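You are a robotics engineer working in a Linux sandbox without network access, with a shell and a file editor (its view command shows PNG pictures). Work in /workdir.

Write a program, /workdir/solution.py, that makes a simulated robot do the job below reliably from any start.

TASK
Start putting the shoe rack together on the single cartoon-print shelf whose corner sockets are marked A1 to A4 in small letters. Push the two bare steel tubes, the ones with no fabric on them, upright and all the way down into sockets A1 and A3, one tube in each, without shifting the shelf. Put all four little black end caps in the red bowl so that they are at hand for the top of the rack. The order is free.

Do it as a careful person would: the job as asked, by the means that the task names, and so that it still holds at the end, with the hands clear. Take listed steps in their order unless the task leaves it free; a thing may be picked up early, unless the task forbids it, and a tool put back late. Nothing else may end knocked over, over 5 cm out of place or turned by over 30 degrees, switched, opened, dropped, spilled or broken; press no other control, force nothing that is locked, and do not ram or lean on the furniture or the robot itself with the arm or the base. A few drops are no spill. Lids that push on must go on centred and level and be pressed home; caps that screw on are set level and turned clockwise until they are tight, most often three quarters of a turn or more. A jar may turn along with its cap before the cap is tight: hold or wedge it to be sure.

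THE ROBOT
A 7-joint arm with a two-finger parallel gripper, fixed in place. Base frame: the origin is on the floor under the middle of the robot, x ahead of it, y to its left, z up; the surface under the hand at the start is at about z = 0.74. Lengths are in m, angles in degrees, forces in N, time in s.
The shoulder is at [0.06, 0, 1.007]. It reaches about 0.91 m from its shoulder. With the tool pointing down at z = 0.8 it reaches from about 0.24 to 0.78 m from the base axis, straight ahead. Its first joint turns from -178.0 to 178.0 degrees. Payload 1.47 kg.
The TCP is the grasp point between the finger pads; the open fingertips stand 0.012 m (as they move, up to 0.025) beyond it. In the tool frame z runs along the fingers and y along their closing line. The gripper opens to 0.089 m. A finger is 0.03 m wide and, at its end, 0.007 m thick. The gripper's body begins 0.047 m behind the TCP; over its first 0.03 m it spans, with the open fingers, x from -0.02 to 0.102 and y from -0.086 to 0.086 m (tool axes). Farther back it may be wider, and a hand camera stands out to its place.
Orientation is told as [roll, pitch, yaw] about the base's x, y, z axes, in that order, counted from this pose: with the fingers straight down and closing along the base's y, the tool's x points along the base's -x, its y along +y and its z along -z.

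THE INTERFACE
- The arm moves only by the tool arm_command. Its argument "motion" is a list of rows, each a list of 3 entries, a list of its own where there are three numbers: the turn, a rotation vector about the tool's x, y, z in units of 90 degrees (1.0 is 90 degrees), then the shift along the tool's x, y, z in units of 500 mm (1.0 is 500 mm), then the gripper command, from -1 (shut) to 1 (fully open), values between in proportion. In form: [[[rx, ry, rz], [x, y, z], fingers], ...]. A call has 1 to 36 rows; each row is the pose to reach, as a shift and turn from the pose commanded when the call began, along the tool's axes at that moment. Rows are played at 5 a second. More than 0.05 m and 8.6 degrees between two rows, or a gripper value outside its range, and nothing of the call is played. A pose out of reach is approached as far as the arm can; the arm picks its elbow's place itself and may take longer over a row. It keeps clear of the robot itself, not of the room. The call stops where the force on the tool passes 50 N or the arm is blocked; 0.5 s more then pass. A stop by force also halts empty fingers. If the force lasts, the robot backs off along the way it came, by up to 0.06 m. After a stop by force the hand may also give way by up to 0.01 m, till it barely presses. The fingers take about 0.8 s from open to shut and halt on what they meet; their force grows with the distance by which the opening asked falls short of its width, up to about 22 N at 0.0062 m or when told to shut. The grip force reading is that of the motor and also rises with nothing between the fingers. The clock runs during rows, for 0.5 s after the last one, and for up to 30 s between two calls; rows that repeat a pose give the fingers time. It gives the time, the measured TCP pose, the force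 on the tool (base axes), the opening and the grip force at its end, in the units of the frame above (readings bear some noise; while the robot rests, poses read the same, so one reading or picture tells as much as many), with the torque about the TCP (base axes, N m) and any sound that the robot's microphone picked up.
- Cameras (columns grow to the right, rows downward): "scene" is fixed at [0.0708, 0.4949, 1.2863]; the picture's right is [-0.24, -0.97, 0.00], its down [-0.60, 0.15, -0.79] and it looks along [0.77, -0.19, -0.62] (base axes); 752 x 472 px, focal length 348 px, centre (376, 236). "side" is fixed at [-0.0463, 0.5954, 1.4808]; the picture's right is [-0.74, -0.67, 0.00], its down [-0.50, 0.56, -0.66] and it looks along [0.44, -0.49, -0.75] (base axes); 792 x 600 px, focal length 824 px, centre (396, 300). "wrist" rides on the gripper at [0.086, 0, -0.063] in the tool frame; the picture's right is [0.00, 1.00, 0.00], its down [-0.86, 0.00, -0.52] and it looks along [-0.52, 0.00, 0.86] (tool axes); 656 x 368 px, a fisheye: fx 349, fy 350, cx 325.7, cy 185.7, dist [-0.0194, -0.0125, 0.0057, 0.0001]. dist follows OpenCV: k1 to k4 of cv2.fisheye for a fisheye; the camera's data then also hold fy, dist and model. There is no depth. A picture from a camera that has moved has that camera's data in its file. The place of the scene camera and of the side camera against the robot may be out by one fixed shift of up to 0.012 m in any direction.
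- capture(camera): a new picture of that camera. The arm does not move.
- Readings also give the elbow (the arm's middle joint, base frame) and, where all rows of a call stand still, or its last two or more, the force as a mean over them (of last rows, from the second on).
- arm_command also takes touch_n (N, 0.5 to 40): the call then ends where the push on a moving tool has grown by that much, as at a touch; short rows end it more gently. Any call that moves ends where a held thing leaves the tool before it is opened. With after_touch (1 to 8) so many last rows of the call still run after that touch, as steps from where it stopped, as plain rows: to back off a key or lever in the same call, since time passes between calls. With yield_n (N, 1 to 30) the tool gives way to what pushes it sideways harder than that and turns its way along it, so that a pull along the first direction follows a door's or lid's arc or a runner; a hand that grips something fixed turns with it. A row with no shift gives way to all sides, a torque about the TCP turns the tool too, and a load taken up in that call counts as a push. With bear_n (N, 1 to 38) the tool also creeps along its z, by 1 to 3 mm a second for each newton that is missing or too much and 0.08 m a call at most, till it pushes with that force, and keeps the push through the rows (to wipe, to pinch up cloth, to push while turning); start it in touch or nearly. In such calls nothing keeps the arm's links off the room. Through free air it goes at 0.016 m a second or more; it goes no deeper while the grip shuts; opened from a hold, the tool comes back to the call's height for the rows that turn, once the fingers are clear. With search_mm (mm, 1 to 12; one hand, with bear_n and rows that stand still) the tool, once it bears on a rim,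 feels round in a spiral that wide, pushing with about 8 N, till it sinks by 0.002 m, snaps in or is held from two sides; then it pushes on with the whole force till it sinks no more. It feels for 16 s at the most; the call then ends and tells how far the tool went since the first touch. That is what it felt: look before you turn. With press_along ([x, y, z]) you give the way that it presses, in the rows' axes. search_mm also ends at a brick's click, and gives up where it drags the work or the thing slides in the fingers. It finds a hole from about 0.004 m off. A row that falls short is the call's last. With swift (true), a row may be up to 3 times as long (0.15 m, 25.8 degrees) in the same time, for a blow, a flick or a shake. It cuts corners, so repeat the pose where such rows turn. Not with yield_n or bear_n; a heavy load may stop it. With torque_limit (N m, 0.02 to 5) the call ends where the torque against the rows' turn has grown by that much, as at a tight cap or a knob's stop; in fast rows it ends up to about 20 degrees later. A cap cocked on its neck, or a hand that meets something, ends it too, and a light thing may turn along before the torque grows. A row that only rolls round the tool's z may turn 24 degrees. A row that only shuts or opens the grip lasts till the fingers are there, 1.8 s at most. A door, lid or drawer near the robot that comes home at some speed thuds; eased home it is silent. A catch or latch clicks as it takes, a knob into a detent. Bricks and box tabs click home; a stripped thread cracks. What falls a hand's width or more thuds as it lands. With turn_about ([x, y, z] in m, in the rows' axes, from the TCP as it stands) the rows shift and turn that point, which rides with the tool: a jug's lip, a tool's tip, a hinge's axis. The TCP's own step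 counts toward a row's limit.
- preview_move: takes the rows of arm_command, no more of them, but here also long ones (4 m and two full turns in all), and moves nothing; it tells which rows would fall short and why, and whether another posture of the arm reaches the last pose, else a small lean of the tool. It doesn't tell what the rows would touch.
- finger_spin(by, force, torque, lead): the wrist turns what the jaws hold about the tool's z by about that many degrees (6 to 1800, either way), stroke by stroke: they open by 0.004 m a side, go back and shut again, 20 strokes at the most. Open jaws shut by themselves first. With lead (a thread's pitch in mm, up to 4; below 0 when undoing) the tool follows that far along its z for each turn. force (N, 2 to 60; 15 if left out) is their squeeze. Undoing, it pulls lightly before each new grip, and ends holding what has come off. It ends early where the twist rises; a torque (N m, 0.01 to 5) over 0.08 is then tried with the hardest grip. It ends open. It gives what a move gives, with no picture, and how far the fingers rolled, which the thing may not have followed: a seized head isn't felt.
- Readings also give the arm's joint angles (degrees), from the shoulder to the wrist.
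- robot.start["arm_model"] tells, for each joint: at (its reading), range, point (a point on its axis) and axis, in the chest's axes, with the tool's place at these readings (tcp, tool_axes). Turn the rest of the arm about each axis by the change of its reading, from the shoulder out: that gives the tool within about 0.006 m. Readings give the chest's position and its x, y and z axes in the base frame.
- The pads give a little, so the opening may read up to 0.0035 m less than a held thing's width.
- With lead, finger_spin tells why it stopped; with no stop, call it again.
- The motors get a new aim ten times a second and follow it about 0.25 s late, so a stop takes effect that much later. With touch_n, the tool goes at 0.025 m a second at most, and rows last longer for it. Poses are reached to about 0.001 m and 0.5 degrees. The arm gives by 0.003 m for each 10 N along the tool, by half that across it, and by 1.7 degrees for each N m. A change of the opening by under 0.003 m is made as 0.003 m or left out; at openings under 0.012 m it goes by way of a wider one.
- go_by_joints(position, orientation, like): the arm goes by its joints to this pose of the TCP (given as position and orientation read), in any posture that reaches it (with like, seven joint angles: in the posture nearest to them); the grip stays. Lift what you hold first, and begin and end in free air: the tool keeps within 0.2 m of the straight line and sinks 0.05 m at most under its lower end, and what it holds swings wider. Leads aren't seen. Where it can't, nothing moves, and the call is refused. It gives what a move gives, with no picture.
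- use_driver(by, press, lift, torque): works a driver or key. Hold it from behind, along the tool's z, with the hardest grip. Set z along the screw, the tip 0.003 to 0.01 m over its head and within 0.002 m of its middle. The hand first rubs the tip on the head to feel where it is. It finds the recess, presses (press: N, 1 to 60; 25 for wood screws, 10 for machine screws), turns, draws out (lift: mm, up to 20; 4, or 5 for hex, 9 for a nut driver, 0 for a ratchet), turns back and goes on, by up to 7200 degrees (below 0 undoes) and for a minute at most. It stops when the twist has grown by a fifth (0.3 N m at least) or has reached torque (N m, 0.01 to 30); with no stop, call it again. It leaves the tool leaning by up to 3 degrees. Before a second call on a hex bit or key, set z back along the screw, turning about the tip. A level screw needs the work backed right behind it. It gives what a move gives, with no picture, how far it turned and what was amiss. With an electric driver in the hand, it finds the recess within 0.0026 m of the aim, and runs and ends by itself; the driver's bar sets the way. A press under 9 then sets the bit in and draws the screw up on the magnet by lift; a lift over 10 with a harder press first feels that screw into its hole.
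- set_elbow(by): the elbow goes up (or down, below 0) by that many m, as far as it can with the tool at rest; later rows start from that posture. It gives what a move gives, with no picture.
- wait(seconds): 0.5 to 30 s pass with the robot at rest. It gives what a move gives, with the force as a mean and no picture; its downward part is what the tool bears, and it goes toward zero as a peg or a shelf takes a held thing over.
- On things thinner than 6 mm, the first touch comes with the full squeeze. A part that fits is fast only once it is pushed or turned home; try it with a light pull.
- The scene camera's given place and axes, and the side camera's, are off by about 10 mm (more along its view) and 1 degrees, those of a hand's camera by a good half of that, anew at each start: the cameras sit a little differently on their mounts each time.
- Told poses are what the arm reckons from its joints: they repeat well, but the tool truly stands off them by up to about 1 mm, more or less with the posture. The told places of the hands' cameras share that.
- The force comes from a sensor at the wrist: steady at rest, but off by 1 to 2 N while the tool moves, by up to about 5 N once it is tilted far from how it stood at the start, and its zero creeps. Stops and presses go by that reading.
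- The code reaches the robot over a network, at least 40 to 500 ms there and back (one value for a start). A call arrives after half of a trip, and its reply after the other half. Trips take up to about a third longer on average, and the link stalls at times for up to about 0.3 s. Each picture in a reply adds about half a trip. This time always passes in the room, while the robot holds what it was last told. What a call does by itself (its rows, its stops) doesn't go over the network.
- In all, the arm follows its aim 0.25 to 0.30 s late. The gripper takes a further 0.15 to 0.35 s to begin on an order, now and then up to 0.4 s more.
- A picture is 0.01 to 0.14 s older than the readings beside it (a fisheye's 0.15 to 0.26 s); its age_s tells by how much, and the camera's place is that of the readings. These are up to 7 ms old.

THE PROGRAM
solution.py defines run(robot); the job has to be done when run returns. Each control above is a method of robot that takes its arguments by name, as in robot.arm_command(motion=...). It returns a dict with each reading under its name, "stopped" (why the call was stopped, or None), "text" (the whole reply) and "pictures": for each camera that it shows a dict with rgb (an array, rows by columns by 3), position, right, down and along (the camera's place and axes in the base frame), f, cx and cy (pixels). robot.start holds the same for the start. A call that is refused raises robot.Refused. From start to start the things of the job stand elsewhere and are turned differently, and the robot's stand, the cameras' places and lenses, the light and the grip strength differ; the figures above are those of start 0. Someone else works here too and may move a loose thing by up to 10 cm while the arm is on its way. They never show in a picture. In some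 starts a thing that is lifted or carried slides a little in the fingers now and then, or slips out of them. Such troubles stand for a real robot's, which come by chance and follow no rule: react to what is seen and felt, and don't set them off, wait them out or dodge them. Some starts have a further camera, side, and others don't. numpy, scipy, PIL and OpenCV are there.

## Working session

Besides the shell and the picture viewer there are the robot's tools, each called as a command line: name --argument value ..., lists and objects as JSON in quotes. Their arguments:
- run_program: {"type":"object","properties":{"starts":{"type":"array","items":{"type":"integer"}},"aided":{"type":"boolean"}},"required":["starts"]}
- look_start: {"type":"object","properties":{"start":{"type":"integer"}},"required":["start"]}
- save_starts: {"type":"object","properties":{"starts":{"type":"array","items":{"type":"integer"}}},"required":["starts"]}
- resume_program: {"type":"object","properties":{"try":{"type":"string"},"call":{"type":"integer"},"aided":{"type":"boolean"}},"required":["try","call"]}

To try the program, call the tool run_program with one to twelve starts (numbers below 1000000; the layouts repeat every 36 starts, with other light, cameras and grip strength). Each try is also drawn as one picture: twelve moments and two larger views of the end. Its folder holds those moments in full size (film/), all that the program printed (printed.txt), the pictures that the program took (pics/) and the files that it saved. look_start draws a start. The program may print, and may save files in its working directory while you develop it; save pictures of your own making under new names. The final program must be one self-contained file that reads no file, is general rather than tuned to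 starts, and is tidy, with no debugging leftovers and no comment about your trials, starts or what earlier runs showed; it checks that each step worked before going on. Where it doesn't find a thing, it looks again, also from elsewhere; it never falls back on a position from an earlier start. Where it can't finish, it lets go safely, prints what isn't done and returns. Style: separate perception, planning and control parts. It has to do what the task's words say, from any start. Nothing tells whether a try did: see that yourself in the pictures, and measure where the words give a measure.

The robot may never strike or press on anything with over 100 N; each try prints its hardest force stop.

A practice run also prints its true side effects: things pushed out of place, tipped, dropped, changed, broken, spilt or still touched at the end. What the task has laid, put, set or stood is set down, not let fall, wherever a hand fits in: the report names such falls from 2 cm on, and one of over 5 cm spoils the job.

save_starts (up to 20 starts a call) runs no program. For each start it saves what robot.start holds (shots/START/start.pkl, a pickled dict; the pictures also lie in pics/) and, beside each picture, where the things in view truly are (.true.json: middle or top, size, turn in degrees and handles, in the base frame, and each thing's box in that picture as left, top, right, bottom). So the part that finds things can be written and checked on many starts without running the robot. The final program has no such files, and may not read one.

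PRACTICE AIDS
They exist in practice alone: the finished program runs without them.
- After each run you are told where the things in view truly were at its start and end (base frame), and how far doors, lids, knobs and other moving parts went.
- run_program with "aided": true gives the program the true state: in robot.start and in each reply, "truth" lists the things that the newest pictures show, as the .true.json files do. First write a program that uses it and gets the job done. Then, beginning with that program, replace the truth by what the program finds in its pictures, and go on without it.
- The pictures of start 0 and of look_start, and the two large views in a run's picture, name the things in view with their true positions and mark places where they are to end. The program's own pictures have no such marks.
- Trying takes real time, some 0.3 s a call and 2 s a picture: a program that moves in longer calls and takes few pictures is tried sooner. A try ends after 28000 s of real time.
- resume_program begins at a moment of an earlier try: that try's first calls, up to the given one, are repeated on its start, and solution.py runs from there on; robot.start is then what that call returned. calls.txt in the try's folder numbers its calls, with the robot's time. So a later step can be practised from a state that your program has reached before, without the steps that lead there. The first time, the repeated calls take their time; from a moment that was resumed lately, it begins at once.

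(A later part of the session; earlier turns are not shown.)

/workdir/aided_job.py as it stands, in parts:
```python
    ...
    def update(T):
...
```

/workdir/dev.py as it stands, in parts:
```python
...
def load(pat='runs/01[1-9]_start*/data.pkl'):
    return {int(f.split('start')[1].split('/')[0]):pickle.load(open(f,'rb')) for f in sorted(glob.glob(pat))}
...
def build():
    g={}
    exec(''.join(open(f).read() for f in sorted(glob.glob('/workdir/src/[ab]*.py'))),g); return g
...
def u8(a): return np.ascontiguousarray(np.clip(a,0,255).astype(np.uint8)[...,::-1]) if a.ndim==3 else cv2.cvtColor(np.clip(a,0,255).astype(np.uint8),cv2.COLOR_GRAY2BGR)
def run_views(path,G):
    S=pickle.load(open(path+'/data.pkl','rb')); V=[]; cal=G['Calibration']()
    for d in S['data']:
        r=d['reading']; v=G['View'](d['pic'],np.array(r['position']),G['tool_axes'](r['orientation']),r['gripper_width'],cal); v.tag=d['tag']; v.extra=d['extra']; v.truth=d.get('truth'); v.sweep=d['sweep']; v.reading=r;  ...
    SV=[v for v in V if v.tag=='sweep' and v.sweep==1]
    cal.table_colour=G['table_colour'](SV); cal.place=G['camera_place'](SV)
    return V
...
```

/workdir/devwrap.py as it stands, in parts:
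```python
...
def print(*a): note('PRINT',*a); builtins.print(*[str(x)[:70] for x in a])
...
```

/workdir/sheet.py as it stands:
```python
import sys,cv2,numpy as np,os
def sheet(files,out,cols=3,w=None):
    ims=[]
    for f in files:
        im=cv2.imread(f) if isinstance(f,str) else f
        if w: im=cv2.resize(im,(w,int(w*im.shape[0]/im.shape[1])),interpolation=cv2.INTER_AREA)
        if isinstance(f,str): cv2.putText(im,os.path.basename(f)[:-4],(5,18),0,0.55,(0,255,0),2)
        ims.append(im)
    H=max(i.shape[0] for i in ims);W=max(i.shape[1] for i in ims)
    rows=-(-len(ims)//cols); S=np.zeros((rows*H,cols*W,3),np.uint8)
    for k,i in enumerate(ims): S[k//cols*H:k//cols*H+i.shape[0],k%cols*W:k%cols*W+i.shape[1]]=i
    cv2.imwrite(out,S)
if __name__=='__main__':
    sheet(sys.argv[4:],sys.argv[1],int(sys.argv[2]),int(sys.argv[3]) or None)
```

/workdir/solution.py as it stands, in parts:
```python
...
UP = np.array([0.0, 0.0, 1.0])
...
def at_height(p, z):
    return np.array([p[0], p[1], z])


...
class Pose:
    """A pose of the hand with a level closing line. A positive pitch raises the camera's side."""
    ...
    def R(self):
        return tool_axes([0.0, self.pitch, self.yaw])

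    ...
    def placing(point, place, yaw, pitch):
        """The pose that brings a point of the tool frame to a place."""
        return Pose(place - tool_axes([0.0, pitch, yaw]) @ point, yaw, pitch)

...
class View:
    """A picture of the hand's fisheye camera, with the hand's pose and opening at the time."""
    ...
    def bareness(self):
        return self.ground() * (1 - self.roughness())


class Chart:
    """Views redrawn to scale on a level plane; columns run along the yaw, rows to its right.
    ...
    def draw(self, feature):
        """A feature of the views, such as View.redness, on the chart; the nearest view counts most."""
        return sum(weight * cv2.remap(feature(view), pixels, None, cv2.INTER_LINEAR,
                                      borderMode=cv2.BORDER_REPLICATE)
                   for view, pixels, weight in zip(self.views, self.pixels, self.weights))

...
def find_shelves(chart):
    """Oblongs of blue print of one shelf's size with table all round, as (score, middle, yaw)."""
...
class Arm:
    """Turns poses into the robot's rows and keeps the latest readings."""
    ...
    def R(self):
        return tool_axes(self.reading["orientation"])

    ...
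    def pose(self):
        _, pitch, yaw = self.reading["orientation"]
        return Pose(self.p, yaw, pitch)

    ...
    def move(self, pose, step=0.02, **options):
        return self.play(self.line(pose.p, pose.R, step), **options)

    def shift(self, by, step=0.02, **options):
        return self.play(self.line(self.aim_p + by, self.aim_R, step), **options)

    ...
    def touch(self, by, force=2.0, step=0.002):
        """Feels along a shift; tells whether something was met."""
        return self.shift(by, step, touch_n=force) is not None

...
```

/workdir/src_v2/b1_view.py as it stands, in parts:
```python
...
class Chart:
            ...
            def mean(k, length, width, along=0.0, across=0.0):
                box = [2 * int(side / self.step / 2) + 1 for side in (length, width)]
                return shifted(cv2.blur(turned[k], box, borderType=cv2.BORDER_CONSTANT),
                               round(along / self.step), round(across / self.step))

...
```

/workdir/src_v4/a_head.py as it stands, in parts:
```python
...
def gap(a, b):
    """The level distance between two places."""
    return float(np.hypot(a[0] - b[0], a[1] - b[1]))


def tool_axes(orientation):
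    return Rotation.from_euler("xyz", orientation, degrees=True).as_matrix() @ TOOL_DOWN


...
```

run_program --starts '[54,108,145,111,149,123]' --aided true

```text
start 54: the program ran to its end; ended at 826 s after 513 calls; force stops 0; side effects: none; picture: runs/035_start54/film.png
truly, at the start (base frame, m): short steel tube middle [0.509, 0.244, 0.745], turned -95.0 degrees; socket marked A1 top [0.62, -0.016, 0.76], turned 5.0 degrees; short steel tube middle [0.367, 0.062, 0.745], turned 8.0 degrees; socket marked A3 top [0.583, 0.406, 0.76], turned 5.0 degrees; end cap middle [0.398, 0.385, 0.748], turned -107.0 degrees; plastic bowl middle [0.42, -0.05, 0.764], turned -90.0 degrees; end cap middle [0.268, 0.374, 0.748], turned -20.0 degrees; end cap middle [0.471, 0.489, 0.748], turned 83.0 degrees; end cap middle [0.306, 0.437, 0.748], turned -35.0 degrees; A-marked shoe rack shelf middle [0.715, 0.205, 0.759], turned 5.0 degrees
truly, at the end (base frame, m): short steel tube middle [0.617, -0.011, 0.842], turned 84.0 degrees; socket marked A1 top [0.617, -0.012, 0.76], turned 5.0 degrees; short steel tube middle [0.583, 0.41, 0.842], turned 83.0 degrees; socket marked A3 top [0.583, 0.41, 0.76], turned 5.0 degrees; end cap middle [0.398, 0.385, 0.748], turned -107.0 degrees; plastic bowl middle [0.42, -0.05, 0.764], turned -90.0 degrees; end cap middle [0.268, 0.374, 0.748], turned -20.0 degrees; end cap middle [0.471, 0.489, 0.748], turned 83.0 degrees; end cap middle [0.306, 0.437, 0.748], turned -35.0 degrees; A-marked shoe rack shelf middle [0.714, 0.208, 0.759], turned 5.0 degrees; B-marked shoe rack shelf middle [0.886, -0.165, 0.835], turned -82.0 degrees; C-marked shoe rack shelf middle [0.884, -0.15, 0.797], turned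 -82.0 degrees; D-marked shoe rack shelf middle [0.886, -0.165, 0.759], turned -82.0 degrees
Looking again, as there is no clear way.
Looking again, as there is no clear way.
Looking again, as there is no clear way.
Looking again, as there is no clear way.
Looking again, as there is no clear way.
Done: the tubes stand in A1 and A3 and the caps are in the bowl.

start 108: the program ran to its end; ended at 310 s after 175 calls; force stops 0; side effects: none; picture: runs/035_start108/film.png
truly, at the start (base frame, m): short steel tube middle [0.336, 0.148, 0.745], turned -157.0 degrees; socket marked A1 top [0.57, -0.016, 0.76], turned 5.0 degrees; short steel tube middle [0.373, 0.059, 0.745], turned -5.0 degrees; socket marked A3 top [0.533, 0.406, 0.76], turned 5.0 degrees; end cap middle [0.421, 0.264, 0.748], turned 146.0 degrees; plastic bowl middle [0.362, -0.077, 0.764], turned 125.0 degrees; end cap middle [0.277, 0.295, 0.748], turned 1.0 degrees; end cap middle [0.429, 0.378, 0.748], turned -48.0 degrees; end cap middle [0.333, 0.447, 0.748], turned -48.0 degrees; A-marked shoe rack shelf middle [0.665, 0.205, 0.759], turned 5.0 degrees
truly, at the end (base frame, m): short steel tube middle [0.572, -0.015, 0.842], turned 168.0 degrees; socket marked A1 top [0.571, -0.015, 0.76], turned 5.0 degrees; short steel tube middle [0.535, 0.407, 0.842], turned 38.0 degrees; socket marked A3 top [0.535, 0.407, 0.76], turned 5.0 degrees; end cap middle [0.421, 0.264, 0.748], turned 146.0 degrees; plastic bowl middle [0.362, -0.077, 0.764], turned 125.0 degrees; end cap middle [0.277, 0.295, 0.748], turned 1.0 degrees; end cap middle [0.429, 0.378, 0.748], turned -48.0 degrees; end cap middle [0.333, 0.447, 0.748], turned -48.0 degrees; A-marked shoe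 rack shelf middle [0.667, 0.206, 0.759], turned 5.0 degrees; B-marked shoe rack shelf middle [0.836, -0.165, 0.835], turned -82.0 degrees; C-marked shoe rack shelf middle [0.834, -0.15, 0.797], turned -82.0 degrees; D-marked shoe rack shelf middle [0.836, -0.165, 0.759], turned -82.0 degrees
Done: the tubes stand in A1 and A3 and the caps are in the bowl.

start 145: the program ran to its end; ended at 492 s after 307 calls; force stops 0; side effects: none; picture: runs/035_start145/film.png
truly, at the start (base frame, m): short steel tube middle [0.375, 0.34, 0.745], turned 55.0 degrees; socket marked A1 top [0.626, 0.392, 0.76], turned 50.0 degrees; short steel tube middle [0.346, 0.174, 0.745], turned 133.0 degrees; socket marked A3 top [0.302, 0.664, 0.76], turned 50.0 degrees; end cap middle [0.261, 0.471, 0.748], turned 133.0 degrees; plastic bowl middle [0.63, 0.195, 0.764], turned -180.0 degrees; end cap middle [0.234, 0.36, 0.748], turned -106.0 degrees; end cap middle [0.315, 0.569, 0.748], turned 113.0 degrees; end cap middle [0.216, 0.488, 0.748], turned -48.0 degrees
truly, at the end (base frame, m): short steel tube middle [0.625, 0.395, 0.842], turned 45.0 degrees; socket marked A1 top [0.624, 0.394, 0.76], turned 50.0 degrees; short steel tube middle [0.3, 0.667, 0.842], turned 86.0 degrees; socket marked A3 top [0.3, 0.667, 0.76], turned 50.0 degrees; end cap middle [0.261, 0.471, 0.748], turned 133.0 degrees; plastic bowl middle [0.63, 0.195, 0.764], turned -180.0 degrees; end cap middle [0.234, 0.36, 0.748], turned -106.0 degrees; end cap middle [0.315, 0.569, 0.748], turned 113.0 degrees; end cap middle [0.216, 0.488, 0.748], turned -48.0 degrees; A-marked shoe rack shelf middle [0.536, 0.618, 0.759], turned 50.0 degrees; B-marked shoe rack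 shelf middle [0.92, 0.475, 0.835], turned -37.0 degrees; C-marked shoe rack shelf middle [0.908, 0.484, 0.797], turned -37.0 degrees; D-marked shoe rack shelf middle [0.92, 0.475, 0.759], turned -37.0 degrees
Looking again, as the sockets were not found.
Looking again, as the sockets were not found.
Done: the tubes stand in A1 and A3 and the caps are in the bowl.

start 111: the program ran to its end; ended at 304 s after 180 calls; force stops 0; side effects: none; picture: runs/035_start111/film.png
truly, at the start (base frame, m): short steel tube middle [0.35, 0.382, 0.745], turned 90.0 degrees; socket marked A1 top [0.57, 0.034, 0.76], turned 5.0 degrees; short steel tube middle [0.278, 0.307, 0.745], turned 81.0 degrees; socket marked A3 top [0.533, 0.456, 0.76], turned 5.0 degrees; end cap middle [0.443, 0.379, 0.748], turned -128.0 degrees; plastic bowl middle [0.423, -0.015, 0.764], turned 79.0 degrees; end cap middle [0.319, 0.38, 0.748], turned 128.0 degrees; end cap middle [0.45, 0.522, 0.748], turned 46.0 degrees; end cap middle [0.317, 0.491, 0.748], turned -104.0 degrees; A-marked shoe rack shelf middle [0.665, 0.255, 0.759], turned 5.0 degrees
truly, at the end (base frame, m): short steel tube middle [0.57, 0.035, 0.842], turned 29.0 degrees; socket marked A1 top [0.57, 0.035, 0.76], turned 5.0 degrees; short steel tube middle [0.537, 0.459, 0.846], turned 22.0 degrees; socket marked A3 top [0.531, 0.456, 0.76], turned 5.0 degrees; end cap middle [0.443, 0.379, 0.748], turned -128.0 degrees; plastic bowl middle [0.423, -0.015, 0.764], turned 79.0 degrees; end cap middle [0.319, 0.38, 0.748], turned 128.0 degrees; end cap middle [0.45, 0.522, 0.748], turned 46.0 degrees; end cap middle [0.317, 0.491, 0.748], turned -104.0 degrees; A-marked shoe rack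 shelf middle [0.664, 0.256, 0.759], turned 5.0 degrees; side panel tube middle [0.512, 0.677, 0.745], turned -85.0 degrees; side panel tube middle [0.572, 0.698, 0.747], turned -96.0 degrees; side panel tube middle [0.597, 0.696, 0.747], turned -108.0 degrees; side panel tube middle [0.53, 0.703, 0.746], turned -89.0 degrees; side panel middle [0.625, 0.687, 0.741], its own corners [[0.514, 0.738, 0.741], [0.524, 0.617, 0.741], [0.735, 0.635, 0.745], [0.724, 0.757, 0.745]], 100% lying open; side panel middle [0.703, 0.662, 0.747], its own corners [[0.622, 0.752, 0.743], [0.585, 0.636, 0.743], [0.783, 0.57, 0.75], [0.822, 0.686, 0.75]], 100% lying open
Done: the tubes stand in A1 and A3 and the caps are in the bowl.

start 149: the program ran to its end; ended at 295 s after 163 calls; force stops 0; side effects: none; picture: runs/035_start149/film.png
truly, at the start (base frame, m): short steel tube middle [0.49, 0.371, 0.745], turned 135.0 degrees; socket marked A1 top [0.697, 0.321, 0.76], turned 50.0 degrees; short steel tube middle [0.436, 0.214, 0.745], turned 72.0 degrees; socket marked A3 top [0.373, 0.593, 0.76], turned 50.0 degrees; end cap middle [0.356, 0.384, 0.748], turned -95.0 degrees; plastic bowl middle [0.594, 0.161, 0.764], turned 101.0 degrees; end cap middle [0.172, 0.349, 0.748], turned -125.0 degrees; end cap middle [0.254, 0.528, 0.748], turned 40.0 degrees; end cap middle [0.163, 0.492, 0.748], turned -19.0 degrees; A-marked shoe rack shelf middle [0.608, 0.545, 0.759], turned 50.0 degrees
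truly, at the end (base frame, m): short steel tube middle [0.698, 0.322, 0.842], turned 4.0 degrees; socket marked A1 top [0.697, 0.322, 0.76], turned 50.0 degrees; short steel tube middle [0.373, 0.594, 0.842], turned -124.0 degrees; socket marked A3 top [0.373, 0.594, 0.76], turned 50.0 degrees; end cap middle [0.356, 0.384, 0.748], turned -95.0 degrees; plastic bowl middle [0.594, 0.161, 0.764], turned 101.0 degrees; end cap middle [0.172, 0.349, 0.748], turned -125.0 degrees; end cap middle [0.254, 0.528, 0.748], turned 40.0 degrees; end cap middle [0.163, 0.492, 0.748], turned -19.0 degrees; A-marked shoe rack shelf middle [0.608, 0.545, 0.759], turned 50.0 degrees; B-marked shoe rack shelf middle [0.991, 0.404, 0.835], turned -37.0 degrees; C-marked shoe rack shelf middle [0.979, 0.413, 0.797], turned -37.0 degrees; D-marked shoe rack shelf middle [0.991, 0.404, 0.759], turned -37.0 degrees
Done: the tubes stand in A1 and A3 and the caps are in the bowl.

start 123: the program ran to its end; ended at 277 s after 168 calls; force stops 0; side effects: none; picture: runs/035_start123/film.png
truly, at the start (base frame, m): short steel tube middle [0.436, 0.145, 0.745], turned 5.0 degrees; socket marked A1 top [0.62, 0.034, 0.76], turned 5.0 degrees; short steel tube middle [0.366, 0.206, 0.745], turned -170.0 degrees; socket marked A3 top [0.583, 0.456, 0.76], turned 5.0 degrees; end cap middle [0.419, 0.374, 0.748], turned 108.0 degrees; plastic bowl middle [0.379, 0.025, 0.764], turned 81.0 degrees; end cap middle [0.271, 0.328, 0.748], turned -157.0 degrees; end cap middle [0.388, 0.508, 0.748], turned -85.0 degrees; end cap middle [0.311, 0.451, 0.748], turned 127.0 degrees
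truly, at the end (base frame, m): short steel tube middle [0.621, 0.036, 0.842], turned 1.0 degrees; socket marked A1 top [0.62, 0.036, 0.76], turned 5.0 degrees; short steel tube middle [0.585, 0.457, 0.843], turned -148.0 degrees; socket marked A3 top [0.585, 0.457, 0.76], turned 5.0 degrees; end cap middle [0.419, 0.374, 0.748], turned 108.0 degrees; plastic bowl middle [0.379, 0.025, 0.764], turned 81.0 degrees; end cap middle [0.271, 0.328, 0.748], turned -157.0 degrees; end cap middle [0.388, 0.508, 0.748], turned -85.0 degrees; end cap middle [0.311, 0.451, 0.748], turned 127.0 degrees; A-marked shoe rack shelf middle [0.716, 0.256, 0.759], turned 5.0 degrees; B-marked shoe rack shelf middle [0.886, -0.115, 0.835], turned -82.0 degrees; C-marked shoe rack shelf middle [0.884, -0.1, 0.797], turned -82.0 degrees; D-marked shoe rack shelf middle [0.886, -0.115, 0.759], turned -82.0 degrees
Done: the tubes stand in A1 and A3 and the caps are in the bowl.
```

```bash
cd /workdir; echo == 111; grep -vE "likeliest|locate_tube" runs/035_start111/log.txt | cut -c1-175; echo == 145; head -32 runs/035_start145/log.txt | cut -c1-170; echo == 54; grep -E "AHEAD|PRINT|point_at|locate_sock|touch" runs/035_start54/log.txt | cut -c1-150 | tail -32
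```

```text
== 111
[45 v8] camera_place [ 75.5  -0.3 -60.1]
[58 v9] locate_socket 0.8981 [-6.  -3.9  0. ] err [ 1.3 -0.3]
[58 v9] read_mark A1
[64 v10] locate_socket 0.9020 [ 2.1 -4.2  0. ] err [ 2.1 -1. ]
[64 v10] read_mark A3
[71 v11] locate_bowl [-3. -3.  0.] err [ 0.5 -2.7]
[71 v11] caps_in_bowl 0 
[113 v13] AHEAD 0.1100
[130 v15] touch 2.0000 True from 0.7811 to 0.7689 F [-0.1, 0.1, 0.7] w 0.0240
[142 v16] locate_socket 0.9037 [-0.6  2.4  0. ] err [0.7 2.1]
[151 v19] sight_tip 0.7121 [325.1  22.7] [326.5  17.9]
[158 v19] touch 2.0000 True from 0.9086 to 0.8942 F [0.5, 0.0, 0.6] w 0.0100
[159 v20] point_at_level [ 63.5  -0.7 100.8] -43.7858 c [ 6.4 -0.2 41.2] true c [ 6.8 -0.  41.6] tilt 90 foot 0.778
[164 v21] locate_socket 0.9189 [ 0.6 -0.3  0. ] err [1.3 1.8]
[169 v21] touch 2.0000 False from 0.8979 to 0.8904 F [0.4, 0.4, 0.0] w 0.0100
[172 v21] touch 12.0000 False from 0.8904 to 0.8805 F [0.3, 0.6, 5.2] w 0.0100
[173 v21] touch 6.8000 True from 0.8805 to 0.8774 F [-0.1, -0.1, 0.7] w 0.0100
[173 v21] MOVED short ste [570.  36. 844.] call 106 arm_command [553.3  20.8 877.6]
[192 v21] touch 2.0000 True from 0.9634 to 0.9507 F [-0.5, 0.1, 0.7] w 0.0000
[192 v21] MOVED short ste [572.  36. 842.] call 115 arm_command [576.5  36.2 949.5]
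[197 v21] touch 18.0000 True from 0.9507 to 0.9495 F [-0.6, -0.2, 1.6] w 0.0000
[200 v21] AHEAD 0.0600
[221 v23] touch 2.0000 True from 0.7814 to 0.7687 F [-0.3, -0.1, 0.9] w 0.0320
[234 v24] locate_socket 0.6605 [1.2 2.7 0. ] err [3.3 0.7]
[243 v27] sight_tip 0.6467 [327.2 119.5] [326.2 117. ]
[249 v27] touch 2.0000 True from 0.8595 to 0.8441 F [0.6, 0.3, 0.4] w 0.0100
[250 v28] point_at_level [29.7  0.4 63.7] -44.9788 c [-28.6  -0.1   5.4] true c [-29.5   0.2   7. ] tilt 86 foot 0.778
[255 v29] locate_socket 0.7368 [ 0.3 -0.3  0. ] err [3.6 0.4]
[266 v29] touch 2.0000 False from 0.8473 to 0.8387 F [0.5, 0.3, 0.0] w 0.0100
[266 v29] MOVED short ste [570.  35. 842.] call 163 arm_command [513.6 453.8 832.3]
[268 v29] touch 12.0000 False from 0.8387 to 0.8323 F [-0.5, -0.7, 7.0] w 0.0100
[270 v29] touch 5.0000 True from 0.8323 to 0.8312 F [-0.3, 0.0, 1.2] w 0.0100
[270 v29] MOVED short ste [537. 458. 848.] call 165 arm_command [512.9 453.5 831.5]
[287 v29] touch 2.0000 True from 0.9642 to 0.9547 F [0.0, 0.0, 0.7] w 0.0000
[287 v29] MOVED short ste [539. 459. 846.] call 175 arm_command [541.2 459.7 952.4]
[292 v29] touch 18.0000 True from 0.9547 to 0.9524 F [-0.3, -0.3, 2.0] w 0.0000
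[296 v29] touch 2.0000 True from 0.9601 to 0.9531 F [-0.1, -0.3, 1.2] w 0.0000
[296 v29] MOVED short ste [540. 461. 846.] call 178 arm_command [545.7 463.5 951. ]
[302 v29] touch 28.0000 False from 0.9531 to 0.9510 F [2.1, 0.4, 23.6] w 0.0000
[303 v29] MOVED short ste [537. 459. 846.] call 180 arm_command [541.6 460.1 966. ]
[304 v29] PRINT Done: the tubes stand in A1 and A3 and the caps are in the bowl.
[304 v29] cpu 45.9690
== 145
[38 v6] camera_place [ 94.4  -2.8 -68. ]
[47 v7] locate_socket 0.0963 [36.3 31.2  0. ] err [  75.3 -134.9]
[56 v8] locate_socket 0.4374 [-11.1  19.5   0. ] err [-70.4  93.6]
[56 v8] read_mark 
[62 v9] locate_socket 0.4615 [-19.8  20.1   0. ] err [-79.1  94.2]
[62 v9] read_mark 
[68 v10] locate_socket 0.4477 [-20.4  23.7   0. ] err [-79.7  97.8]
[68 v10] read_mark 
[73 v11] locate_socket 0.0766 [29.1 34.5  0. ] err [-91.6 -27.9]
[80 v12] locate_socket 0.1279 [-42.  -25.2   0. ] err [  56.5 -150.5]
[80 v12] PRINT Looking again, as the sockets were not found.
[120 v19] camera_place [ 94.4  -2.8 -68. ]
[132 v20] locate_socket 0.2927 [-22.2  43.2   0. ] err [ 39.4 105.6]
[138 v21] locate_socket 0.3195 [ 21.  -22.8   0. ] err [  8.2 -87.4]
[138 v21] read_mark 
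[148 v22] locate_socket 0.3086 [ 22.5 -29.7   0. ] err [  9.7 -94.3]
[148 v22] read_mark 
[154 v23] locate_socket 0.3122 [ 24.3 -25.5   0. ] err [ 11.5 -90.1]
[154 v23] read_mark 
[159 v24] locate_socket 0.2783 [44.1 -6.3  0. ] err [109.3 143.3]
[169 v25] locate_socket 0.0198 [35.7 13.5  0. ] err [ 199.2 -473.3]
[175 v26] locate_socket 0.0536 [ 34.2 -32.7   0. ] err [ -86.  -204.4]
[183 v27] locate_socket 0.3854 [-35.7   2.1   0. ] err [ 297.3 -332.2]
[183 v27] read_mark 
[186 v28] locate_socket 0.3884 [-35.1   3.    0. ] err [ 297.9 -331.3]
[186 v28] read_mark 
[190 v29] locate_socket 0.3873 [-35.7   2.1   0. ] err [ 297.3 -332.2]
[190 v29] read_mark 
[197 v30] locate_socket 0.5062 [14.4 10.2  0. ] err [63.7 -9. ]
[197 v30] read_mark 
[204 v31] locate_socket 0.5860 [38.4  1.5  0. ] err [ 87.7 -17.7]
[204 v31] read_mark 
== 54
[292 v34] AHEAD 0.0600
[305 v36] touch 2.0000 True from 0.7806 to 0.7682 F [0.3, 0.0, 0.3] w 0.0317
[309 v36] PRINT Looking again, as there is no clear way.
[319 v36] touch 2.0000 True from 0.8333 to 0.7692 F [0.3, 0.1, 0.8] w 0.0099
[401 v47] AHEAD 0.0600
[415 v49] touch 2.0000 True from 0.7805 to 0.7681 F [0.4, 0.1, 0.3] w 0.0317
[419 v49] PRINT Looking again, as there is no clear way.
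[428 v49] touch 2.0000 True from 0.8336 to 0.7683 F [0.6, 0.0, 0.5] w 0.0099
[515 v60] AHEAD 0.0600
[528 v62] touch 2.0000 True from 0.7808 to 0.7682 F [0.3, 0.1, 0.2] w 0.0317
[532 v62] PRINT Looking again, as there is no clear way.
[541 v62] touch 2.0000 True from 0.8338 to 0.7690 F [0.5, -0.1, 0.5] w 0.0099
[621 v73] AHEAD 0.0600
[634 v75] touch 2.0000 True from 0.7808 to 0.7682 F [0.2, 0.2, 0.3] w 0.0323
[638 v75] PRINT Looking again, as there is no clear way.
[647 v75] touch 2.0000 True from 0.8341 to 0.7688 F [0.4, 0.1, 0.5] w 0.0099
[724 v86] AHEAD 0.0600
[738 v88] touch 2.0000 True from 0.7811 to 0.7682 F [0.3, 0.0, 0.4] w 0.0323
[749 v89] locate_socket 0.6896 [-1.5  1.5  0. ] err [-0.3  0.6]
[763 v92] touch 2.0000 True from 0.8611 to 0.8462 F [-0.5, -0.2, 0.4] w 0.0099
[764 v93] point_at_level [31.9  0.4 64.5] -45.9047 c [-27.3  -0.1   7.1] true c [-25.3  -0.1   5.7] tilt 90 foot 0.778
[768 v94] locate_socket 0.6980 [0.3 0.3 0. ] err [-0.   0.9]
[773 v94] touch 2.0000 True from 0.8487 to 0.8455 F [-0.1, -0.4, 0.8] w 0.0099
[789 v97] touch 2.0000 True from 0.8620 to 0.8461 F [-0.5, -0.3, 0.7] w 0.0099
[790 v98] point_at_level [35.2  0.3 61.5] -50.0309 c [-28.   -0.1   8.6] true c [-23.7  -0.    4.5] tilt 91 foot 0.778
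[795 v99] locate_socket 0.6675 [-0.6  0.   0. ] err [-0.6  0.9]
[800 v99] touch 2.0000 False from 0.8471 to 0.8398 F [-1.0, -1.0, 0.5] w 0.0099
[802 v99] touch 12.0000 False from 0.8398 to 0.8318 F [-2.9, -0.6, 9.5] w 0.0099
[803 v99] touch 2.5000 True from 0.8318 to 0.8307 F [-0.6, -0.2, 0.5] w 0.0099
[819 v99] touch 2.0000 True from 0.9635 to 0.9528 F [-0.2, 0.1, 0.7] w 0.0000
[824 v99] touch 18.0000 True from 0.9528 to 0.9491 F [-0.1, -0.4, 1.2] w 0.0000
[826 v99] PRINT Done: the tubes stand in A1 and A3 and the caps are in the bowl.
```

```bash
cd /workdir; cat > t_tilt.py <<'E'
from dev import *
import sys
G=build(); globals().update(G)
for path in sorted(sum((glob.glob(f'runs/{p}_start*') for p in sys.argv[1:]),[])):
    S=pickle.load(open(path+'/data.pkl','rb')); line=''
    for i,d in enumerate(S['data']):
        if d['tag'] in('sight_socket','measure_tip'):
            r=d['reading']; p=np.array(r['position']); R=tool_axes(r['orientation'])
            T=[t for t in d['truth'] if 'short' in t['name']]; t=min(T,key=lambda t:gap(t['centre'],p))
            c=(np.array(t['centre'])-p)@R*1e3
            line+=f" {d['tag'][0]}[{r['orientation'][1]:.0f} t{t['tilt']} {c[0]:.0f},{c[2]:.0f}]"
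        elif line: print(path[5:],line); line=''
    if line: print(path[5:],line)
print(t)
E
python3 t_tilt.py 035 030 029 | cut -c1-250
```

```text
029_start109  s[-45 t91 -8,27] m[-45 t91 -9,26] m[-45 t91 -9,27] m[-45 t91 -9,26] m[-45 t91 -8,27] s[-44 t89 -9,26]
029_start109  s[-45 t90 -7,27] m[-45 t90 -7,27] m[-45 t90 -7,28] m[-45 t90 -6,27] m[-45 t90 -6,28] s[-44 t89 -6,28]
029_start113  s[-45 t90 -7,27] m[-45 t90 -6,28] m[-45 t90 -7,27] m[-45 t90 -8,27] m[-45 t90 -6,28] s[-44 t89 -7,27]
029_start113  s[-45 t91 -7,27] m[-45 t91 -7,27] m[-45 t91 -6,26] m[-45 t91 -7,26] m[-45 t91 -6,27] s[-43 t89 -6,26]
029_start50  s[-45 t90 -9,26] m[-45 t90 -8,26] m[-45 t90 -9,26] m[-45 t90 -9,25] m[-45 t90 -8,26] s[-44 t89 -8,26]
029_start50  s[-45 t90 -8,27] m[-45 t90 -7,27] m[-45 t90 -8,27] m[-45 t90 -8,27] m[-45 t90 -7,27] s[-44 t89 -7,27]
029_start51  s[-45 t90 -7,28] m[-45 t90 -8,27] m[-45 t90 -7,27] m[-45 t90 -8,27] m[-45 t90 -7,27] m[-36 t81 -7,27] m[-36 t81 -8,27] m[-36 t81 -8,27] m[-36 t81 -7,27] m[-32 t78 -8,27] m[-32 t78 -7,27] m[-32 t78 -8,27]
029_start51  s[-45 t90 -8,27] m[-45 t90 -7,27] m[-45 t90 -7,27] m[-45 t90 -7,27] m[-45 t90 -7,27] s[-44 t89 -8,26]
029_start51  s[-45 t90 -7,28] m[-45 t90 -6,28] m[-45 t90 -7,28] m[-45 t90 -7,28] m[-45 t90 -6,29] s[-44 t89 -6,28]
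029_start72  s[-45 t90 -7,28] m[-45 t90 -7,27] m[-45 t90 -7,28] m[-45 t90 -6,28] m[-45 t90 -6,28] s[-43 t88 -7,28]
029_start72  s[-45 t90 -6,28] m[-45 t90 -6,29] m[-45 t90 -6,29] m[-45 t90 -6,29] m[-45 t90 -5,29] s[-43 t88 -5,29]
029_start80  s[-45 t90 -22,13] m[-45 t90 -21,13] m[-45 t90 -22,13] m[-45 t90 -21,13] m[-45 t90 -21,14] s[-45 t90 -21,13]
029_start80  s[-45 t90 -8,26] m[-45 t90 -8,27] m[-45 t90 -8,26] m[-45 t90 -8,27] m[-45 t90 -9,27] m[-36 t80 -8,26] m[-36 t80 -8,27] m[-36 t80 -8,26]
029_start80  s[-45 t90 -9,25] m[-45 t90 -9,26] m[-45 t90 -9,25] m[-45 t90 -9,26] m[-45 t90 -9,27] s[-46 t91 -9,25]
030_start116  s[-45 t89 -21,14] m[-45 t89 -20,14] m[-45 t89 -20,13] m[-45 t89 -20,13] m[-45 t89 -19,14] s[-46 t90 -20,14]
030_start116  s[-45 t90 -9,26] m[-45 t90 -7,26] m[-45 t90 -8,26] m[-45 t90 -8,26] m[-45 t90 -8,26] s[-44 t89 -8,25]
030_start74  s[-45 t92 -12,23] m[-45 t92 -12,23] m[-45 t92 -12,23] m[-45 t92 -11,23] m[-45 t92 -11,24] s[-42 t90 -12,23]
030_start74  s[-45 t92 -9,23] m[-45 t92 -8,24] m[-45 t92 -9,24] m[-45 t92 -8,24] m[-45 t92 -9,25] s[-44 t91 -9,24]
030_start75  s[-45 t90 -8,27] m[-45 t90 -8,27] m[-45 t90 -8,27] m[-45 t90 -8,28] m[-45 t90 -7,28] s[-45 t90 -8,28]
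030_start75  s[-45 t90 -7,27] m[-45 t90 -7,27] m[-45 t90 -7,27] m[-45 t90 -7,27] m[-45 t91 -6,27] s[-44 t91 -6,26]
030_start76  s[-45 t91 -6,28] m[-45 t91 -6,27] m[-45 t91 -6,27] m[-45 t91 -6,27] m[-45 t91 -5,27] s[-44 t90 -5,27]
030_start76  s[-45 t90 -7,27] m[-45 t90 -6,27] m[-45 t90 -7,27] m[-45 t90 -7,27] m[-45 t90 -6,28] s[-45 t90 -6,28]
030_start78  s[-45 t90 -9,26] m[-45 t91 -8,25] m[-45 t91 -8,25] m[-45 t91 -8,25] m[-45 t91 -7,25] s[-46 t92 -8,25]
030_start78  s[-45 t91 -8,28] m[-45 t91 -7,28] m[-45 t91 -7,27] m[-45 t91 -8,28] m[-45 t91 -7,28] s[-45 t90 -7,27]
030_start87  s[-45 t92 -6,28] m[-45 t92 -6,28] m[-45 t92 -6,28] m[-45 t92 -6,28] m[-45 t93 -6,28] s[-41 t88 -7,27]
030_start87  s[-45 t90 -6,28] m[-45 t90 -7,28] m[-45 t90 -7,28] m[-45 t90 -7,28] m[-45 t90 -5,28] s[-43 t88 -6,27]
035_start108  s[-45 t90 7,41] m[-45 t90 7,41] m[-45 t90 7,41] m[-45 t90 7,41] m[-45 t90 7,42] s[-43 t88 7,42]
035_start108  s[-45 t90 -29,6] m[-45 t90 -28,6] m[-45 t90 -28,6] m[-45 t90 -29,6] m[-45 t90 -28,7] s[-44 t88 -28,6]
035_start111  s[-45 t90 6,41] m[-45 t90 7,41] m[-45 t90 7,41] m[-45 t90 6,41] m[-45 t90 7,42] s[-44 t89 7,41]
035_start111  s[-45 t86 -29,7] m[-45 t86 -29,6] m[-45 t86 -29,6] m[-45 t86 -29,7] m[-45 t86 -30,7] s[-45 t86 -29,7]
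035_start123  s[-45 t90 7,41] m[-45 t90 7,42] m[-45 t90 7,41] m[-45 t90 7,41] m[-45 t90 7,42] s[-43 t88 7,41]
035_start123  s[-45 t90 -29,6] m[-45 t90 -28,6] m[-45 t90 -29,6] m[-45 t90 -29,6] m[-45 t90 -29,6] s[-44 t89 -28,6]
035_start145  s[-45 t90 6,41] m[-45 t90 5,42] m[-45 t90 6,41] m[-45 t90 6,41] m[-45 t90 6,41] s[-44 t89 6,41]
035_start145  s[-45 t90 -27,6] m[-45 t90 -28,6] m[-45 t90 -27,6] m[-45 t90 -27,6] m[-45 t90 -27,6] s[-47 t92 -28,7]
035_start149  s[-45 t90 8,44] m[-45 t90 8,44] m[-45 t90 9,44] m[-45 t90 8,43] m[-45 t90 9,44] s[-43 t88 10,43]
035_start149  s[-45 t90 -28,6] m[-45 t90 -29,6] m[-45 t90 -28,6] m[-45 t90 -29,6] m[-45 t90 -28,6] s[-43 t87 -28,6]
035_start54  s[-45 t93 7,42] m[-45 t93 7,42] m[-45 t93 7,42] m[-45 t93 7,42] m[-45 t93 7,42] s[-41 t89 6,42]
035_start54  s[-45 t89 -27,7] m[-45 t89 -27,6] m[-45 t89 -27,6] m[-45 t89 -27,6] m[-45 t90 -25,6] s[-46 t90 -26,5] m[-46 t91 -24,5] m[-46 t91 -24,5] m[-46 t91 -25,5] m[-46 t91 -24,4] s[-50 t94 -24,5]
{'name': 'short steel tube', 'centre': [0.601, 0.027, 0.871], 'size': [0.165, 0.01, 0.01], 'yaw': 144.0, 'tilt': 94, 'foot_top_z': [0.789, 0.954]}
```

```bash
cd /workdir; sed -n 158,168p runs/035_start111/calls.txt; cat > exp_head.py <<'E'

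def show(arm,tag):
    r=arm.reading; T=[t for t in r.get('truth') or [] if 'short' in t['name'] or 'socket' in t['name']]
    T=[t for t in T if gap(t.get('centre',t.get('top')),arm.p)<.08]
    print(tag,np.round(arm.p*1e3,1).tolist(),r['orientation'],'F',r['contact_force'],'T',r['ft_torque'],[(t['name'][:5],t.get('centre',t.get('top')),t.get('tilt')) for t in T],(r.get('stopped') or '')[:20] if 'stopped' in r else '')
E
cat src/[a-d]*.py exp_head.py > solution.py; cat >> solution.py <<'E'
def run(robot):
    arm=Arm(robot); arm.opening=0; show(arm,'0')
    for k in range(7):
        arm.shift(-0.004*UP,.002); show(arm,'down')
E
```

```text
158 261.1 s arm_command
159 262.0 s arm_command
160 262.9 s arm_command
161 263.8 s arm_command
162 266.3 s arm_command
163 268.4 s arm_command
164 270.0 s arm_command
165 272.1 s arm_command
166 274.4 s arm_command
167 275.7 s arm_command
168 277.5 s arm_command
```

resume_program --try "035_start111" --call 165 --aided true

```text
start 111: the program ran to its end; ended at 281 s after 7 calls; force stops 0; side effects: spare tube is still touched; picture: runs/036_start111/film.png
truly, at the start (base frame, m): short steel tube middle [0.35, 0.382, 0.745], turned 90.0 degrees; socket marked A1 top [0.57, 0.034, 0.76], turned 5.0 degrees; short steel tube middle [0.278, 0.307, 0.745], turned 81.0 degrees; socket marked A3 top [0.533, 0.456, 0.76], turned 5.0 degrees; end cap middle [0.443, 0.379, 0.748], turned -128.0 degrees; plastic bowl middle [0.423, -0.015, 0.764], turned 79.0 degrees; end cap middle [0.319, 0.38, 0.748], turned 128.0 degrees; end cap middle [0.45, 0.522, 0.748], turned 46.0 degrees; end cap middle [0.317, 0.491, 0.748], turned -104.0 degrees; A-marked shoe rack shelf middle [0.665, 0.255, 0.759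], turned 5.0 degrees
truly, at the end (base frame, m): short steel tube middle [0.57, 0.035, 0.842], turned 24.0 degrees; socket marked A1 top [0.57, 0.035, 0.76], turned 5.0 degrees; short steel tube middle [0.543, 0.459, 0.846], turned 14.0 degrees; socket marked A3 top [0.532, 0.457, 0.76], turned 5.0 degrees; end cap middle [0.443, 0.379, 0.748], turned -128.0 degrees; plastic bowl middle [0.423, -0.015, 0.764], turned 79.0 degrees; end cap middle [0.319, 0.38, 0.748], turned 128.0 degrees; end cap middle [0.45, 0.522, 0.748], turned 46.0 degrees; end cap middle [0.317, 0.491, 0.748], turned -104.0 degrees; side panel tube middle [0.512, 0.677, 0.745], turned -85.0 degrees; A-marked shoe rack shelf middle [0.664, 0.256, 0.759], turned 5.0 degrees; side panel tube middle [0.53, 0.703, 0.746], turned -89.0 degrees; side panel tube middle [0.572, 0.698, 0.747], turned -96.0 degrees; side panel tube middle [0.597, 0.696, 0.747], turned -108.0 degrees; side panel middle [0.625, 0.687, 0.741], its own corners [[0.514, 0.738, 0.741], [0.524, 0.617, 0.741], [0.735, 0.635, 0.745], [0.724, 0.757, 0.745]], 100% lying open; side panel tube middle [0.556, 0.725, 0.746], turned -96.0 degrees
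0 [513.0, 453.7, 831.4] [0.0, -45.0, 10.2] F [0.3, 0.1, 0.0] T [-0.01, 0.01, -0.01] [('short', [0.537, 0.458, 0.848], 85), ('socke', [0.531, 0.456, 0.76], None)] 
down [513.2, 453.9, 828.7] [0.0, -45.2, 10.1] F [0.7, 0.0, 1.9] T [0.01, -0.04, 0.02] [('short', [0.537, 0.459, 0.848], 85), ('socke', [0.532, 0.456, 0.76], None)] 
down [513.6, 454.1, 828.4] [0.1, -45.5, 10.0] F [-0.7, -1.7, 7.6] T [-0.07, -0.1, -0.03] [('short', [0.538, 0.459, 0.848], 85), ('socke', [0.532, 0.456, 0.76], None)] 
down [514.7, 454.4, 827.4] [0.2, -45.9, 9.9] F [-0.7, -2.2, 11.9] T [-0.1, -0.17, -0.07] [('short', [0.54, 0.46, 0.847], 83), ('socke', [0.532, 0.456, 0.76], None)] 
down [515.7, 454.5, 826.9] [0.4, -46.2, 9.6] F [-0.5, -2.0, 15.1] T [-0.08, -0.23, -0.06] [('short', [0.542, 0.46, 0.847], 82), ('socke', [0.532, 0.457, 0.76], None)] 
down [516.2, 454.5, 824.8] [0.4, -46.4, 9.7] F [-0.2, -2.3, 16.9] T [-0.12, -0.28, -0.07] [('short', [0.543, 0.46, 0.846], 81), ('socke', [0.532, 0.457, 0.76], None)] 
down [516.6, 454.6, 820.9] [0.4, -46.5, 9.6] F [0.1, -2.3, 17.3] T [-0.13, -0.3, -0.08] [('short', [0.543, 0.46, 0.846], 81), ('socke', [0.532, 0.457, 0.76], None)] 
down [516.6, 454.1, 816.8] [0.4, -46.5, 9.6] F [-0.2, -2.5, 17.6] T [-0.1, -0.36, -0.07] [('short', [0.543, 0.459, 0.846], 81), ('socke', [0.532, 0.457, 0.76], None)]
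```

```bash
cd /workdir; python3 - <<'E'
import glob,re
rows=[]
for f in sorted(glob.glob('runs/02[3-9]_start*/log.txt')+glob.glob('runs/030_start*/log.txt')):
    L=open(f).read().splitlines(); cur=None
    for i,l in enumerate(L):
        if '] probe False' in l: cur=dict(f=f[5:-8],push=[],z=[],t=[])
        if cur is None: continue
        w=l.split()
        if '] push' in l: cur['push'].append((round(float(w[3])*1e3,1),float(w[4])))
        if 'MOVED short' in l: cur['z'].append(re.search(r'\[ *\d+\. +-?\d+\. +(\d+)\.\]',l).group(1))
        if 'top before' in l: cur['t'].append(round(float(w[4])*1e3,1)); cur['pitch']=w[5]
        if 'top after' in l: cur['t'].append(round(float(w[4])*1e3,1)); rows.append(cur); cur=None
rows.sort(key=lambda r:r['push'][-1][0])
for r in rows[:14]+rows[-5:]: print(r)
import numpy as np
for p in sorted({r['pitch'] for r in rows}):
    a=np.array([r['t'][-1] for r in rows if r['pitch']==p]); print(p,len(a),a.mean().round(2),a.std().round(2),a.min(),a.max())
print(len(rows),np.percentile([r['push'][-1][0] for r in rows],[0,10,50,90,100]))
E
```

```text
{'f': '029_start72', 'push': [(13.1, 5.5), (15.6, 0.6)], 'z': ['845', '843'], 't': [2.8, -0.1], 'pitch': '0'}
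{'f': '030_start87', 'push': [(12.3, 3.8), (15.6, -1.2)], 'z': ['845', '843'], 't': [1.8, -1.1], 'pitch': '-10'}
{'f': '024_start16', 'push': [(12.5, 7.5), (15.7, 1.2)], 'z': ['842', '845', '842'], 't': [1.3, -0.7], 'pitch': '0'}
{'f': '029_start72', 'push': [(13.6, 5.1), (15.9, 0.4)], 'z': ['845', '842'], 't': [1.8, -0.5], 'pitch': '0'}
{'f': '023_start8', 'push': [(13.6, 4.9), (16.0, 0.2)], 'z': ['845', '842'], 't': [0.9, -2.0], 'pitch': '-20'}
{'f': '029_start50', 'push': [(13.0, 5.2), (16.1, 0.8)], 'z': ['845', '842'], 't': [-0.3, -2.2], 'pitch': '-20'}
{'f': '024_start14', 'push': [(13.9, 6.5), (16.4, 3.1)], 'z': ['844', '842'], 't': [-0.6, -2.5], 'pitch': '-20'}
{'f': '030_start116', 'push': [(13.5, 2.8), (16.5, -1.2)], 'z': ['844', '842'], 't': [0.6, -1.4], 'pitch': '-20'}
{'f': '027_start49', 'push': [(13.4, 4.5), (16.6, 0.6)], 'z': ['844', '842'], 't': [0.2, -1.8], 'pitch': '-20'}
{'f': '030_start87', 'push': [(14.0, 3.6), (16.8, -0.5)], 'z': ['844', '842'], 't': [1.1, -0.2], 'pitch': '0'}
{'f': '029_start51', 'push': [(13.8, 3.5), (16.9, -0.2)], 'z': ['844', '842'], 't': [-0.2, -1.7], 'pitch': '-10'}
{'f': '029_start109', 'push': [(14.0, 4.9), (17.0, 1.0)], 'z': ['844', '842'], 't': [-0.4, -1.9], 'pitch': '-10'}
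{'f': '029_start51', 'push': [(13.2, 4.3), (17.0, 0.2)], 'z': ['844', '842'], 't': [-0.0, -1.3], 'pitch': '0'}
{'f': '023_start4', 'push': [(12.4, 5.2), (17.1, 1.0)], 'z': ['844', '842'], 't': [-1.0, -2.4], 'pitch': '-20'}
{'f': '027_start36', 'push': [(13.6, 4.2), (18.8, -1.3)], 'z': ['842'], 't': [-0.9, -0.7], 'pitch': '0'}
{'f': '030_start78', 'push': [(13.8, 4.4), (18.8, -0.2)], 'z': ['842', '842'], 't': [-1.9, -1.5], 'pitch': '0'}
{'f': '030_start75', 'push': [(14.2, 4.6), (18.9, 1.2)], 'z': ['842'], 't': [-1.6, -2.0], 'pitch': '0'}
{'f': '023_start6', 'push': [(13.2, 5.3), (19.8, 11.4)], 'z': ['842'], 't': [-2.7, -2.6], 'pitch': '-10'}
{'f': '023_start6', 'push': [(13.9, 5.2), (22.5, 10.8)], 'z': ['843'], 't': [-0.9, -1.4], 'pitch': '0'}
-10 24 -1.85 0.45 -2.9 -1.1
-20 13 -2.34 0.5 -3.2 -1.4
0 47 -0.97 0.42 -2.0 -0.1
84 [15.6  16.66 17.95 18.4  22.5 ]
```

```bash
cd /workdir; cat src/[a-d]*.py exp_head.py > solution.py; cat >> solution.py <<'E'
def run(robot):
    arm=Arm(robot); arm.opening=0; show(arm,'0'); tip=np.array([.0297,.0004,.0637]); yaw=arm.pose.yaw; foot=arm.p+arm.R@tip
    for lean in (3,-3,6,-6):
        arm.move(Pose.placing(tip,foot,yaw,-45+lean),.002); show(arm,f'lean {lean}')
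        arm.touch(-.016*UP,12.); show(arm,f'sunk {(foot-arm.p-arm.R@tip)[2]*1e3:.1f}')
        if (foot-arm.p-arm.R@tip)[2]>.002: break
E
cat > t_sh2.py <<'E'
from dev import *
import sys
G=build(); globals().update(G)
V=run_views('runs/035_start145',G); ims=[]
print([(i,v.tag,v.sweep) for i,v in enumerate(V) if v.tag=='sweep'])
for k in (1,2,3):
    views=[v for v in V if v.tag=='sweep' and v.sweep==k]
    ground=np.array([v.eye for v in views]); low,high=ground.min(0)[:2]-.45,ground.max(0)[:2]+.45
    ch=Chart(views,at_height((low+high)/2,.74+.032),(high-low)/2,.005)
    print(k,[(round(s,2),(p*1e3).round(),y) for s,p,y in find_shelves(ch)],[round(float(v.bareness().mean()),2) for v in views])
    rgb=np.dstack([ch.draw(lambda v:v.raw[...,c].astype(np.float32)) for c in range(3)])
    ims+= [u8(rgb),u8(255*ch.draw(View.tint)),u8(255*ch.draw(View.blueness))]
print(V[0].calibration.table_colour)
sheet([cv2.resize(i,None,fx=1.3,fy=1.3) for i in ims],'view/a.png',3)
E
python3 t_sh2.py
```

```text
[(0, 'sweep', 1), (1, 'sweep', 1), (2, 'sweep', 1), (3, 'sweep', 1), (4, 'sweep', 1), (5, 'sweep', 1), (6, 'sweep', 1), (13, 'sweep', 2), (14, 'sweep', 2), (15, 'sweep', 2), (16, 'sweep', 2), (17, 'sweep', 2), (18, 'sweep', 2), (19, 'sweep', 2), (33, 'sweep', 3), (34, 'sweep', 3), (35, 'sweep', 3), (36, 'sweep', 3), (37, 'sweep', 3), (38, 'sweep', 3), (39, 'sweep', 3)]
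1 [(0.29, array([483., 692., 772.]), np.float64(82.0)), (0.12, array([673., 502., 772.]), np.float64(74.0))] [0.43, 0.17, 0.07, 0.47, 0.48, 0.55, 0.35]
2 [(0.28, array([527., 634., 772.]), np.float64(160.0)), (0.11, array([732., 139., 772.]), np.float64(132.0))] [0.42, 0.27, 0.07, 0.46, 0.54, 0.48, 0.22]
3 [(0.4, array([529., 627., 772.]), np.float64(144.0)), (0.14, array([259., 897., 772.]), np.float64(0.0))] [0.45, 0.1, 0.07, 0.5, 0.46, 0.58, 0.45]
[217. 208. 187.]
```

resume_program --try "035_start111" --call 165 --aided true

```text
start 111: the program ran to its end; ended at 280 s after 4 calls; force stops 0; side effects: spare tube is still touched; picture: runs/037_start111/film.png
truly, at the start (base frame, m): short steel tube middle [0.35, 0.382, 0.745], turned 90.0 degrees; socket marked A1 top [0.57, 0.034, 0.76], turned 5.0 degrees; short steel tube middle [0.278, 0.307, 0.745], turned 81.0 degrees; socket marked A3 top [0.533, 0.456, 0.76], turned 5.0 degrees; end cap middle [0.443, 0.379, 0.748], turned -128.0 degrees; plastic bowl middle [0.423, -0.015, 0.764], turned 79.0 degrees; end cap middle [0.319, 0.38, 0.748], turned 128.0 degrees; end cap middle [0.45, 0.522, 0.748], turned 46.0 degrees; end cap middle [0.317, 0.491, 0.748], turned -104.0 degrees; A-marked shoe rack shelf middle [0.665, 0.255, 0.759], turned 5.0 degrees
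truly, at the end (base frame, m): short steel tube middle [0.569, 0.036, 0.842], turned 22.0 degrees; socket marked A1 top [0.569, 0.036, 0.76], turned 5.0 degrees; short steel tube middle [0.53, 0.457, 0.842], turned 21.0 degrees; socket marked A3 top [0.529, 0.457, 0.76], turned 5.0 degrees; end cap middle [0.443, 0.379, 0.748], turned -128.0 degrees; plastic bowl middle [0.423, -0.015, 0.764], turned 79.0 degrees; end cap middle [0.319, 0.38, 0.748], turned 128.0 degrees; end cap middle [0.45, 0.522, 0.748], turned 46.0 degrees; end cap middle [0.317, 0.491, 0.748], turned -104.0 degrees; side panel tube middle [0.512, 0.677, 0.745], turned -85.0 degrees; A-marked shoe rack shelf middle [0.662, 0.257, 0.759], turned 5.0 degrees; side panel tube middle [0.53, 0.703, 0.746], turned -89.0 degrees; side panel tube middle [0.572, 0.698, 0.747], turned -96.0 degrees; side panel tube middle [0.597, 0.696, 0.747], turned -108.0 degrees; side panel middle [0.625, 0.687, 0.741], its own corners [[0.514, 0.738, 0.741], [0.524, 0.617, 0.741], [0.735, 0.635, 0.745], [0.724, 0.757, 0.745]], 100% lying open; side panel tube middle [0.556, 0.725, 0.746], turned -96.0 degrees
0 [513.0, 453.7, 831.4] [0.0, -45.0, 10.2] F [0.3, 0.1, 0.0] T [-0.01, 0.01, -0.01] [('short', [0.537, 0.458, 0.848], 85), ('socke', [0.531, 0.456, 0.76], None)] 
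lean 3 [516.6, 454.0, 832.6] [0.3, -42.1, 9.8] F [0.3, 0.1, -0.1] T [-0.04, -0.01, -0.03] [('short', [0.538, 0.458, 0.848], 85), ('socke', [0.532, 0.456, 0.76], None)] 
sunk 1.6 [517.1, 454.6, 830.8] [0.1, -42.5, 9.9] F [0.5, 0.5, 0.5] T [-0.02, -0.06, -0.01] [('short', [0.539, 0.459, 0.847], 85), ('socke', [0.532, 0.457, 0.76], None)] stopped in row 8: th
lean -3 [508.5, 452.5, 830.7] [0.1, -47.4, 10.4] F [0.4, 0.0, 0.0] T [-0.02, 0.06, -0.02] [('short', [0.529, 0.457, 0.848], 90), ('socke', [0.529, 0.456, 0.761], None)] 
sunk 5.6 [508.8, 453.3, 824.4] [0.3, -48.0, 10.2] F [0.6, 0.2, 0.7] T [-0.04, -0.01, -0.01] [('short', [0.53, 0.457, 0.842], 90), ('socke', [0.529, 0.457, 0.76], None)] stopped in row 9: th
```

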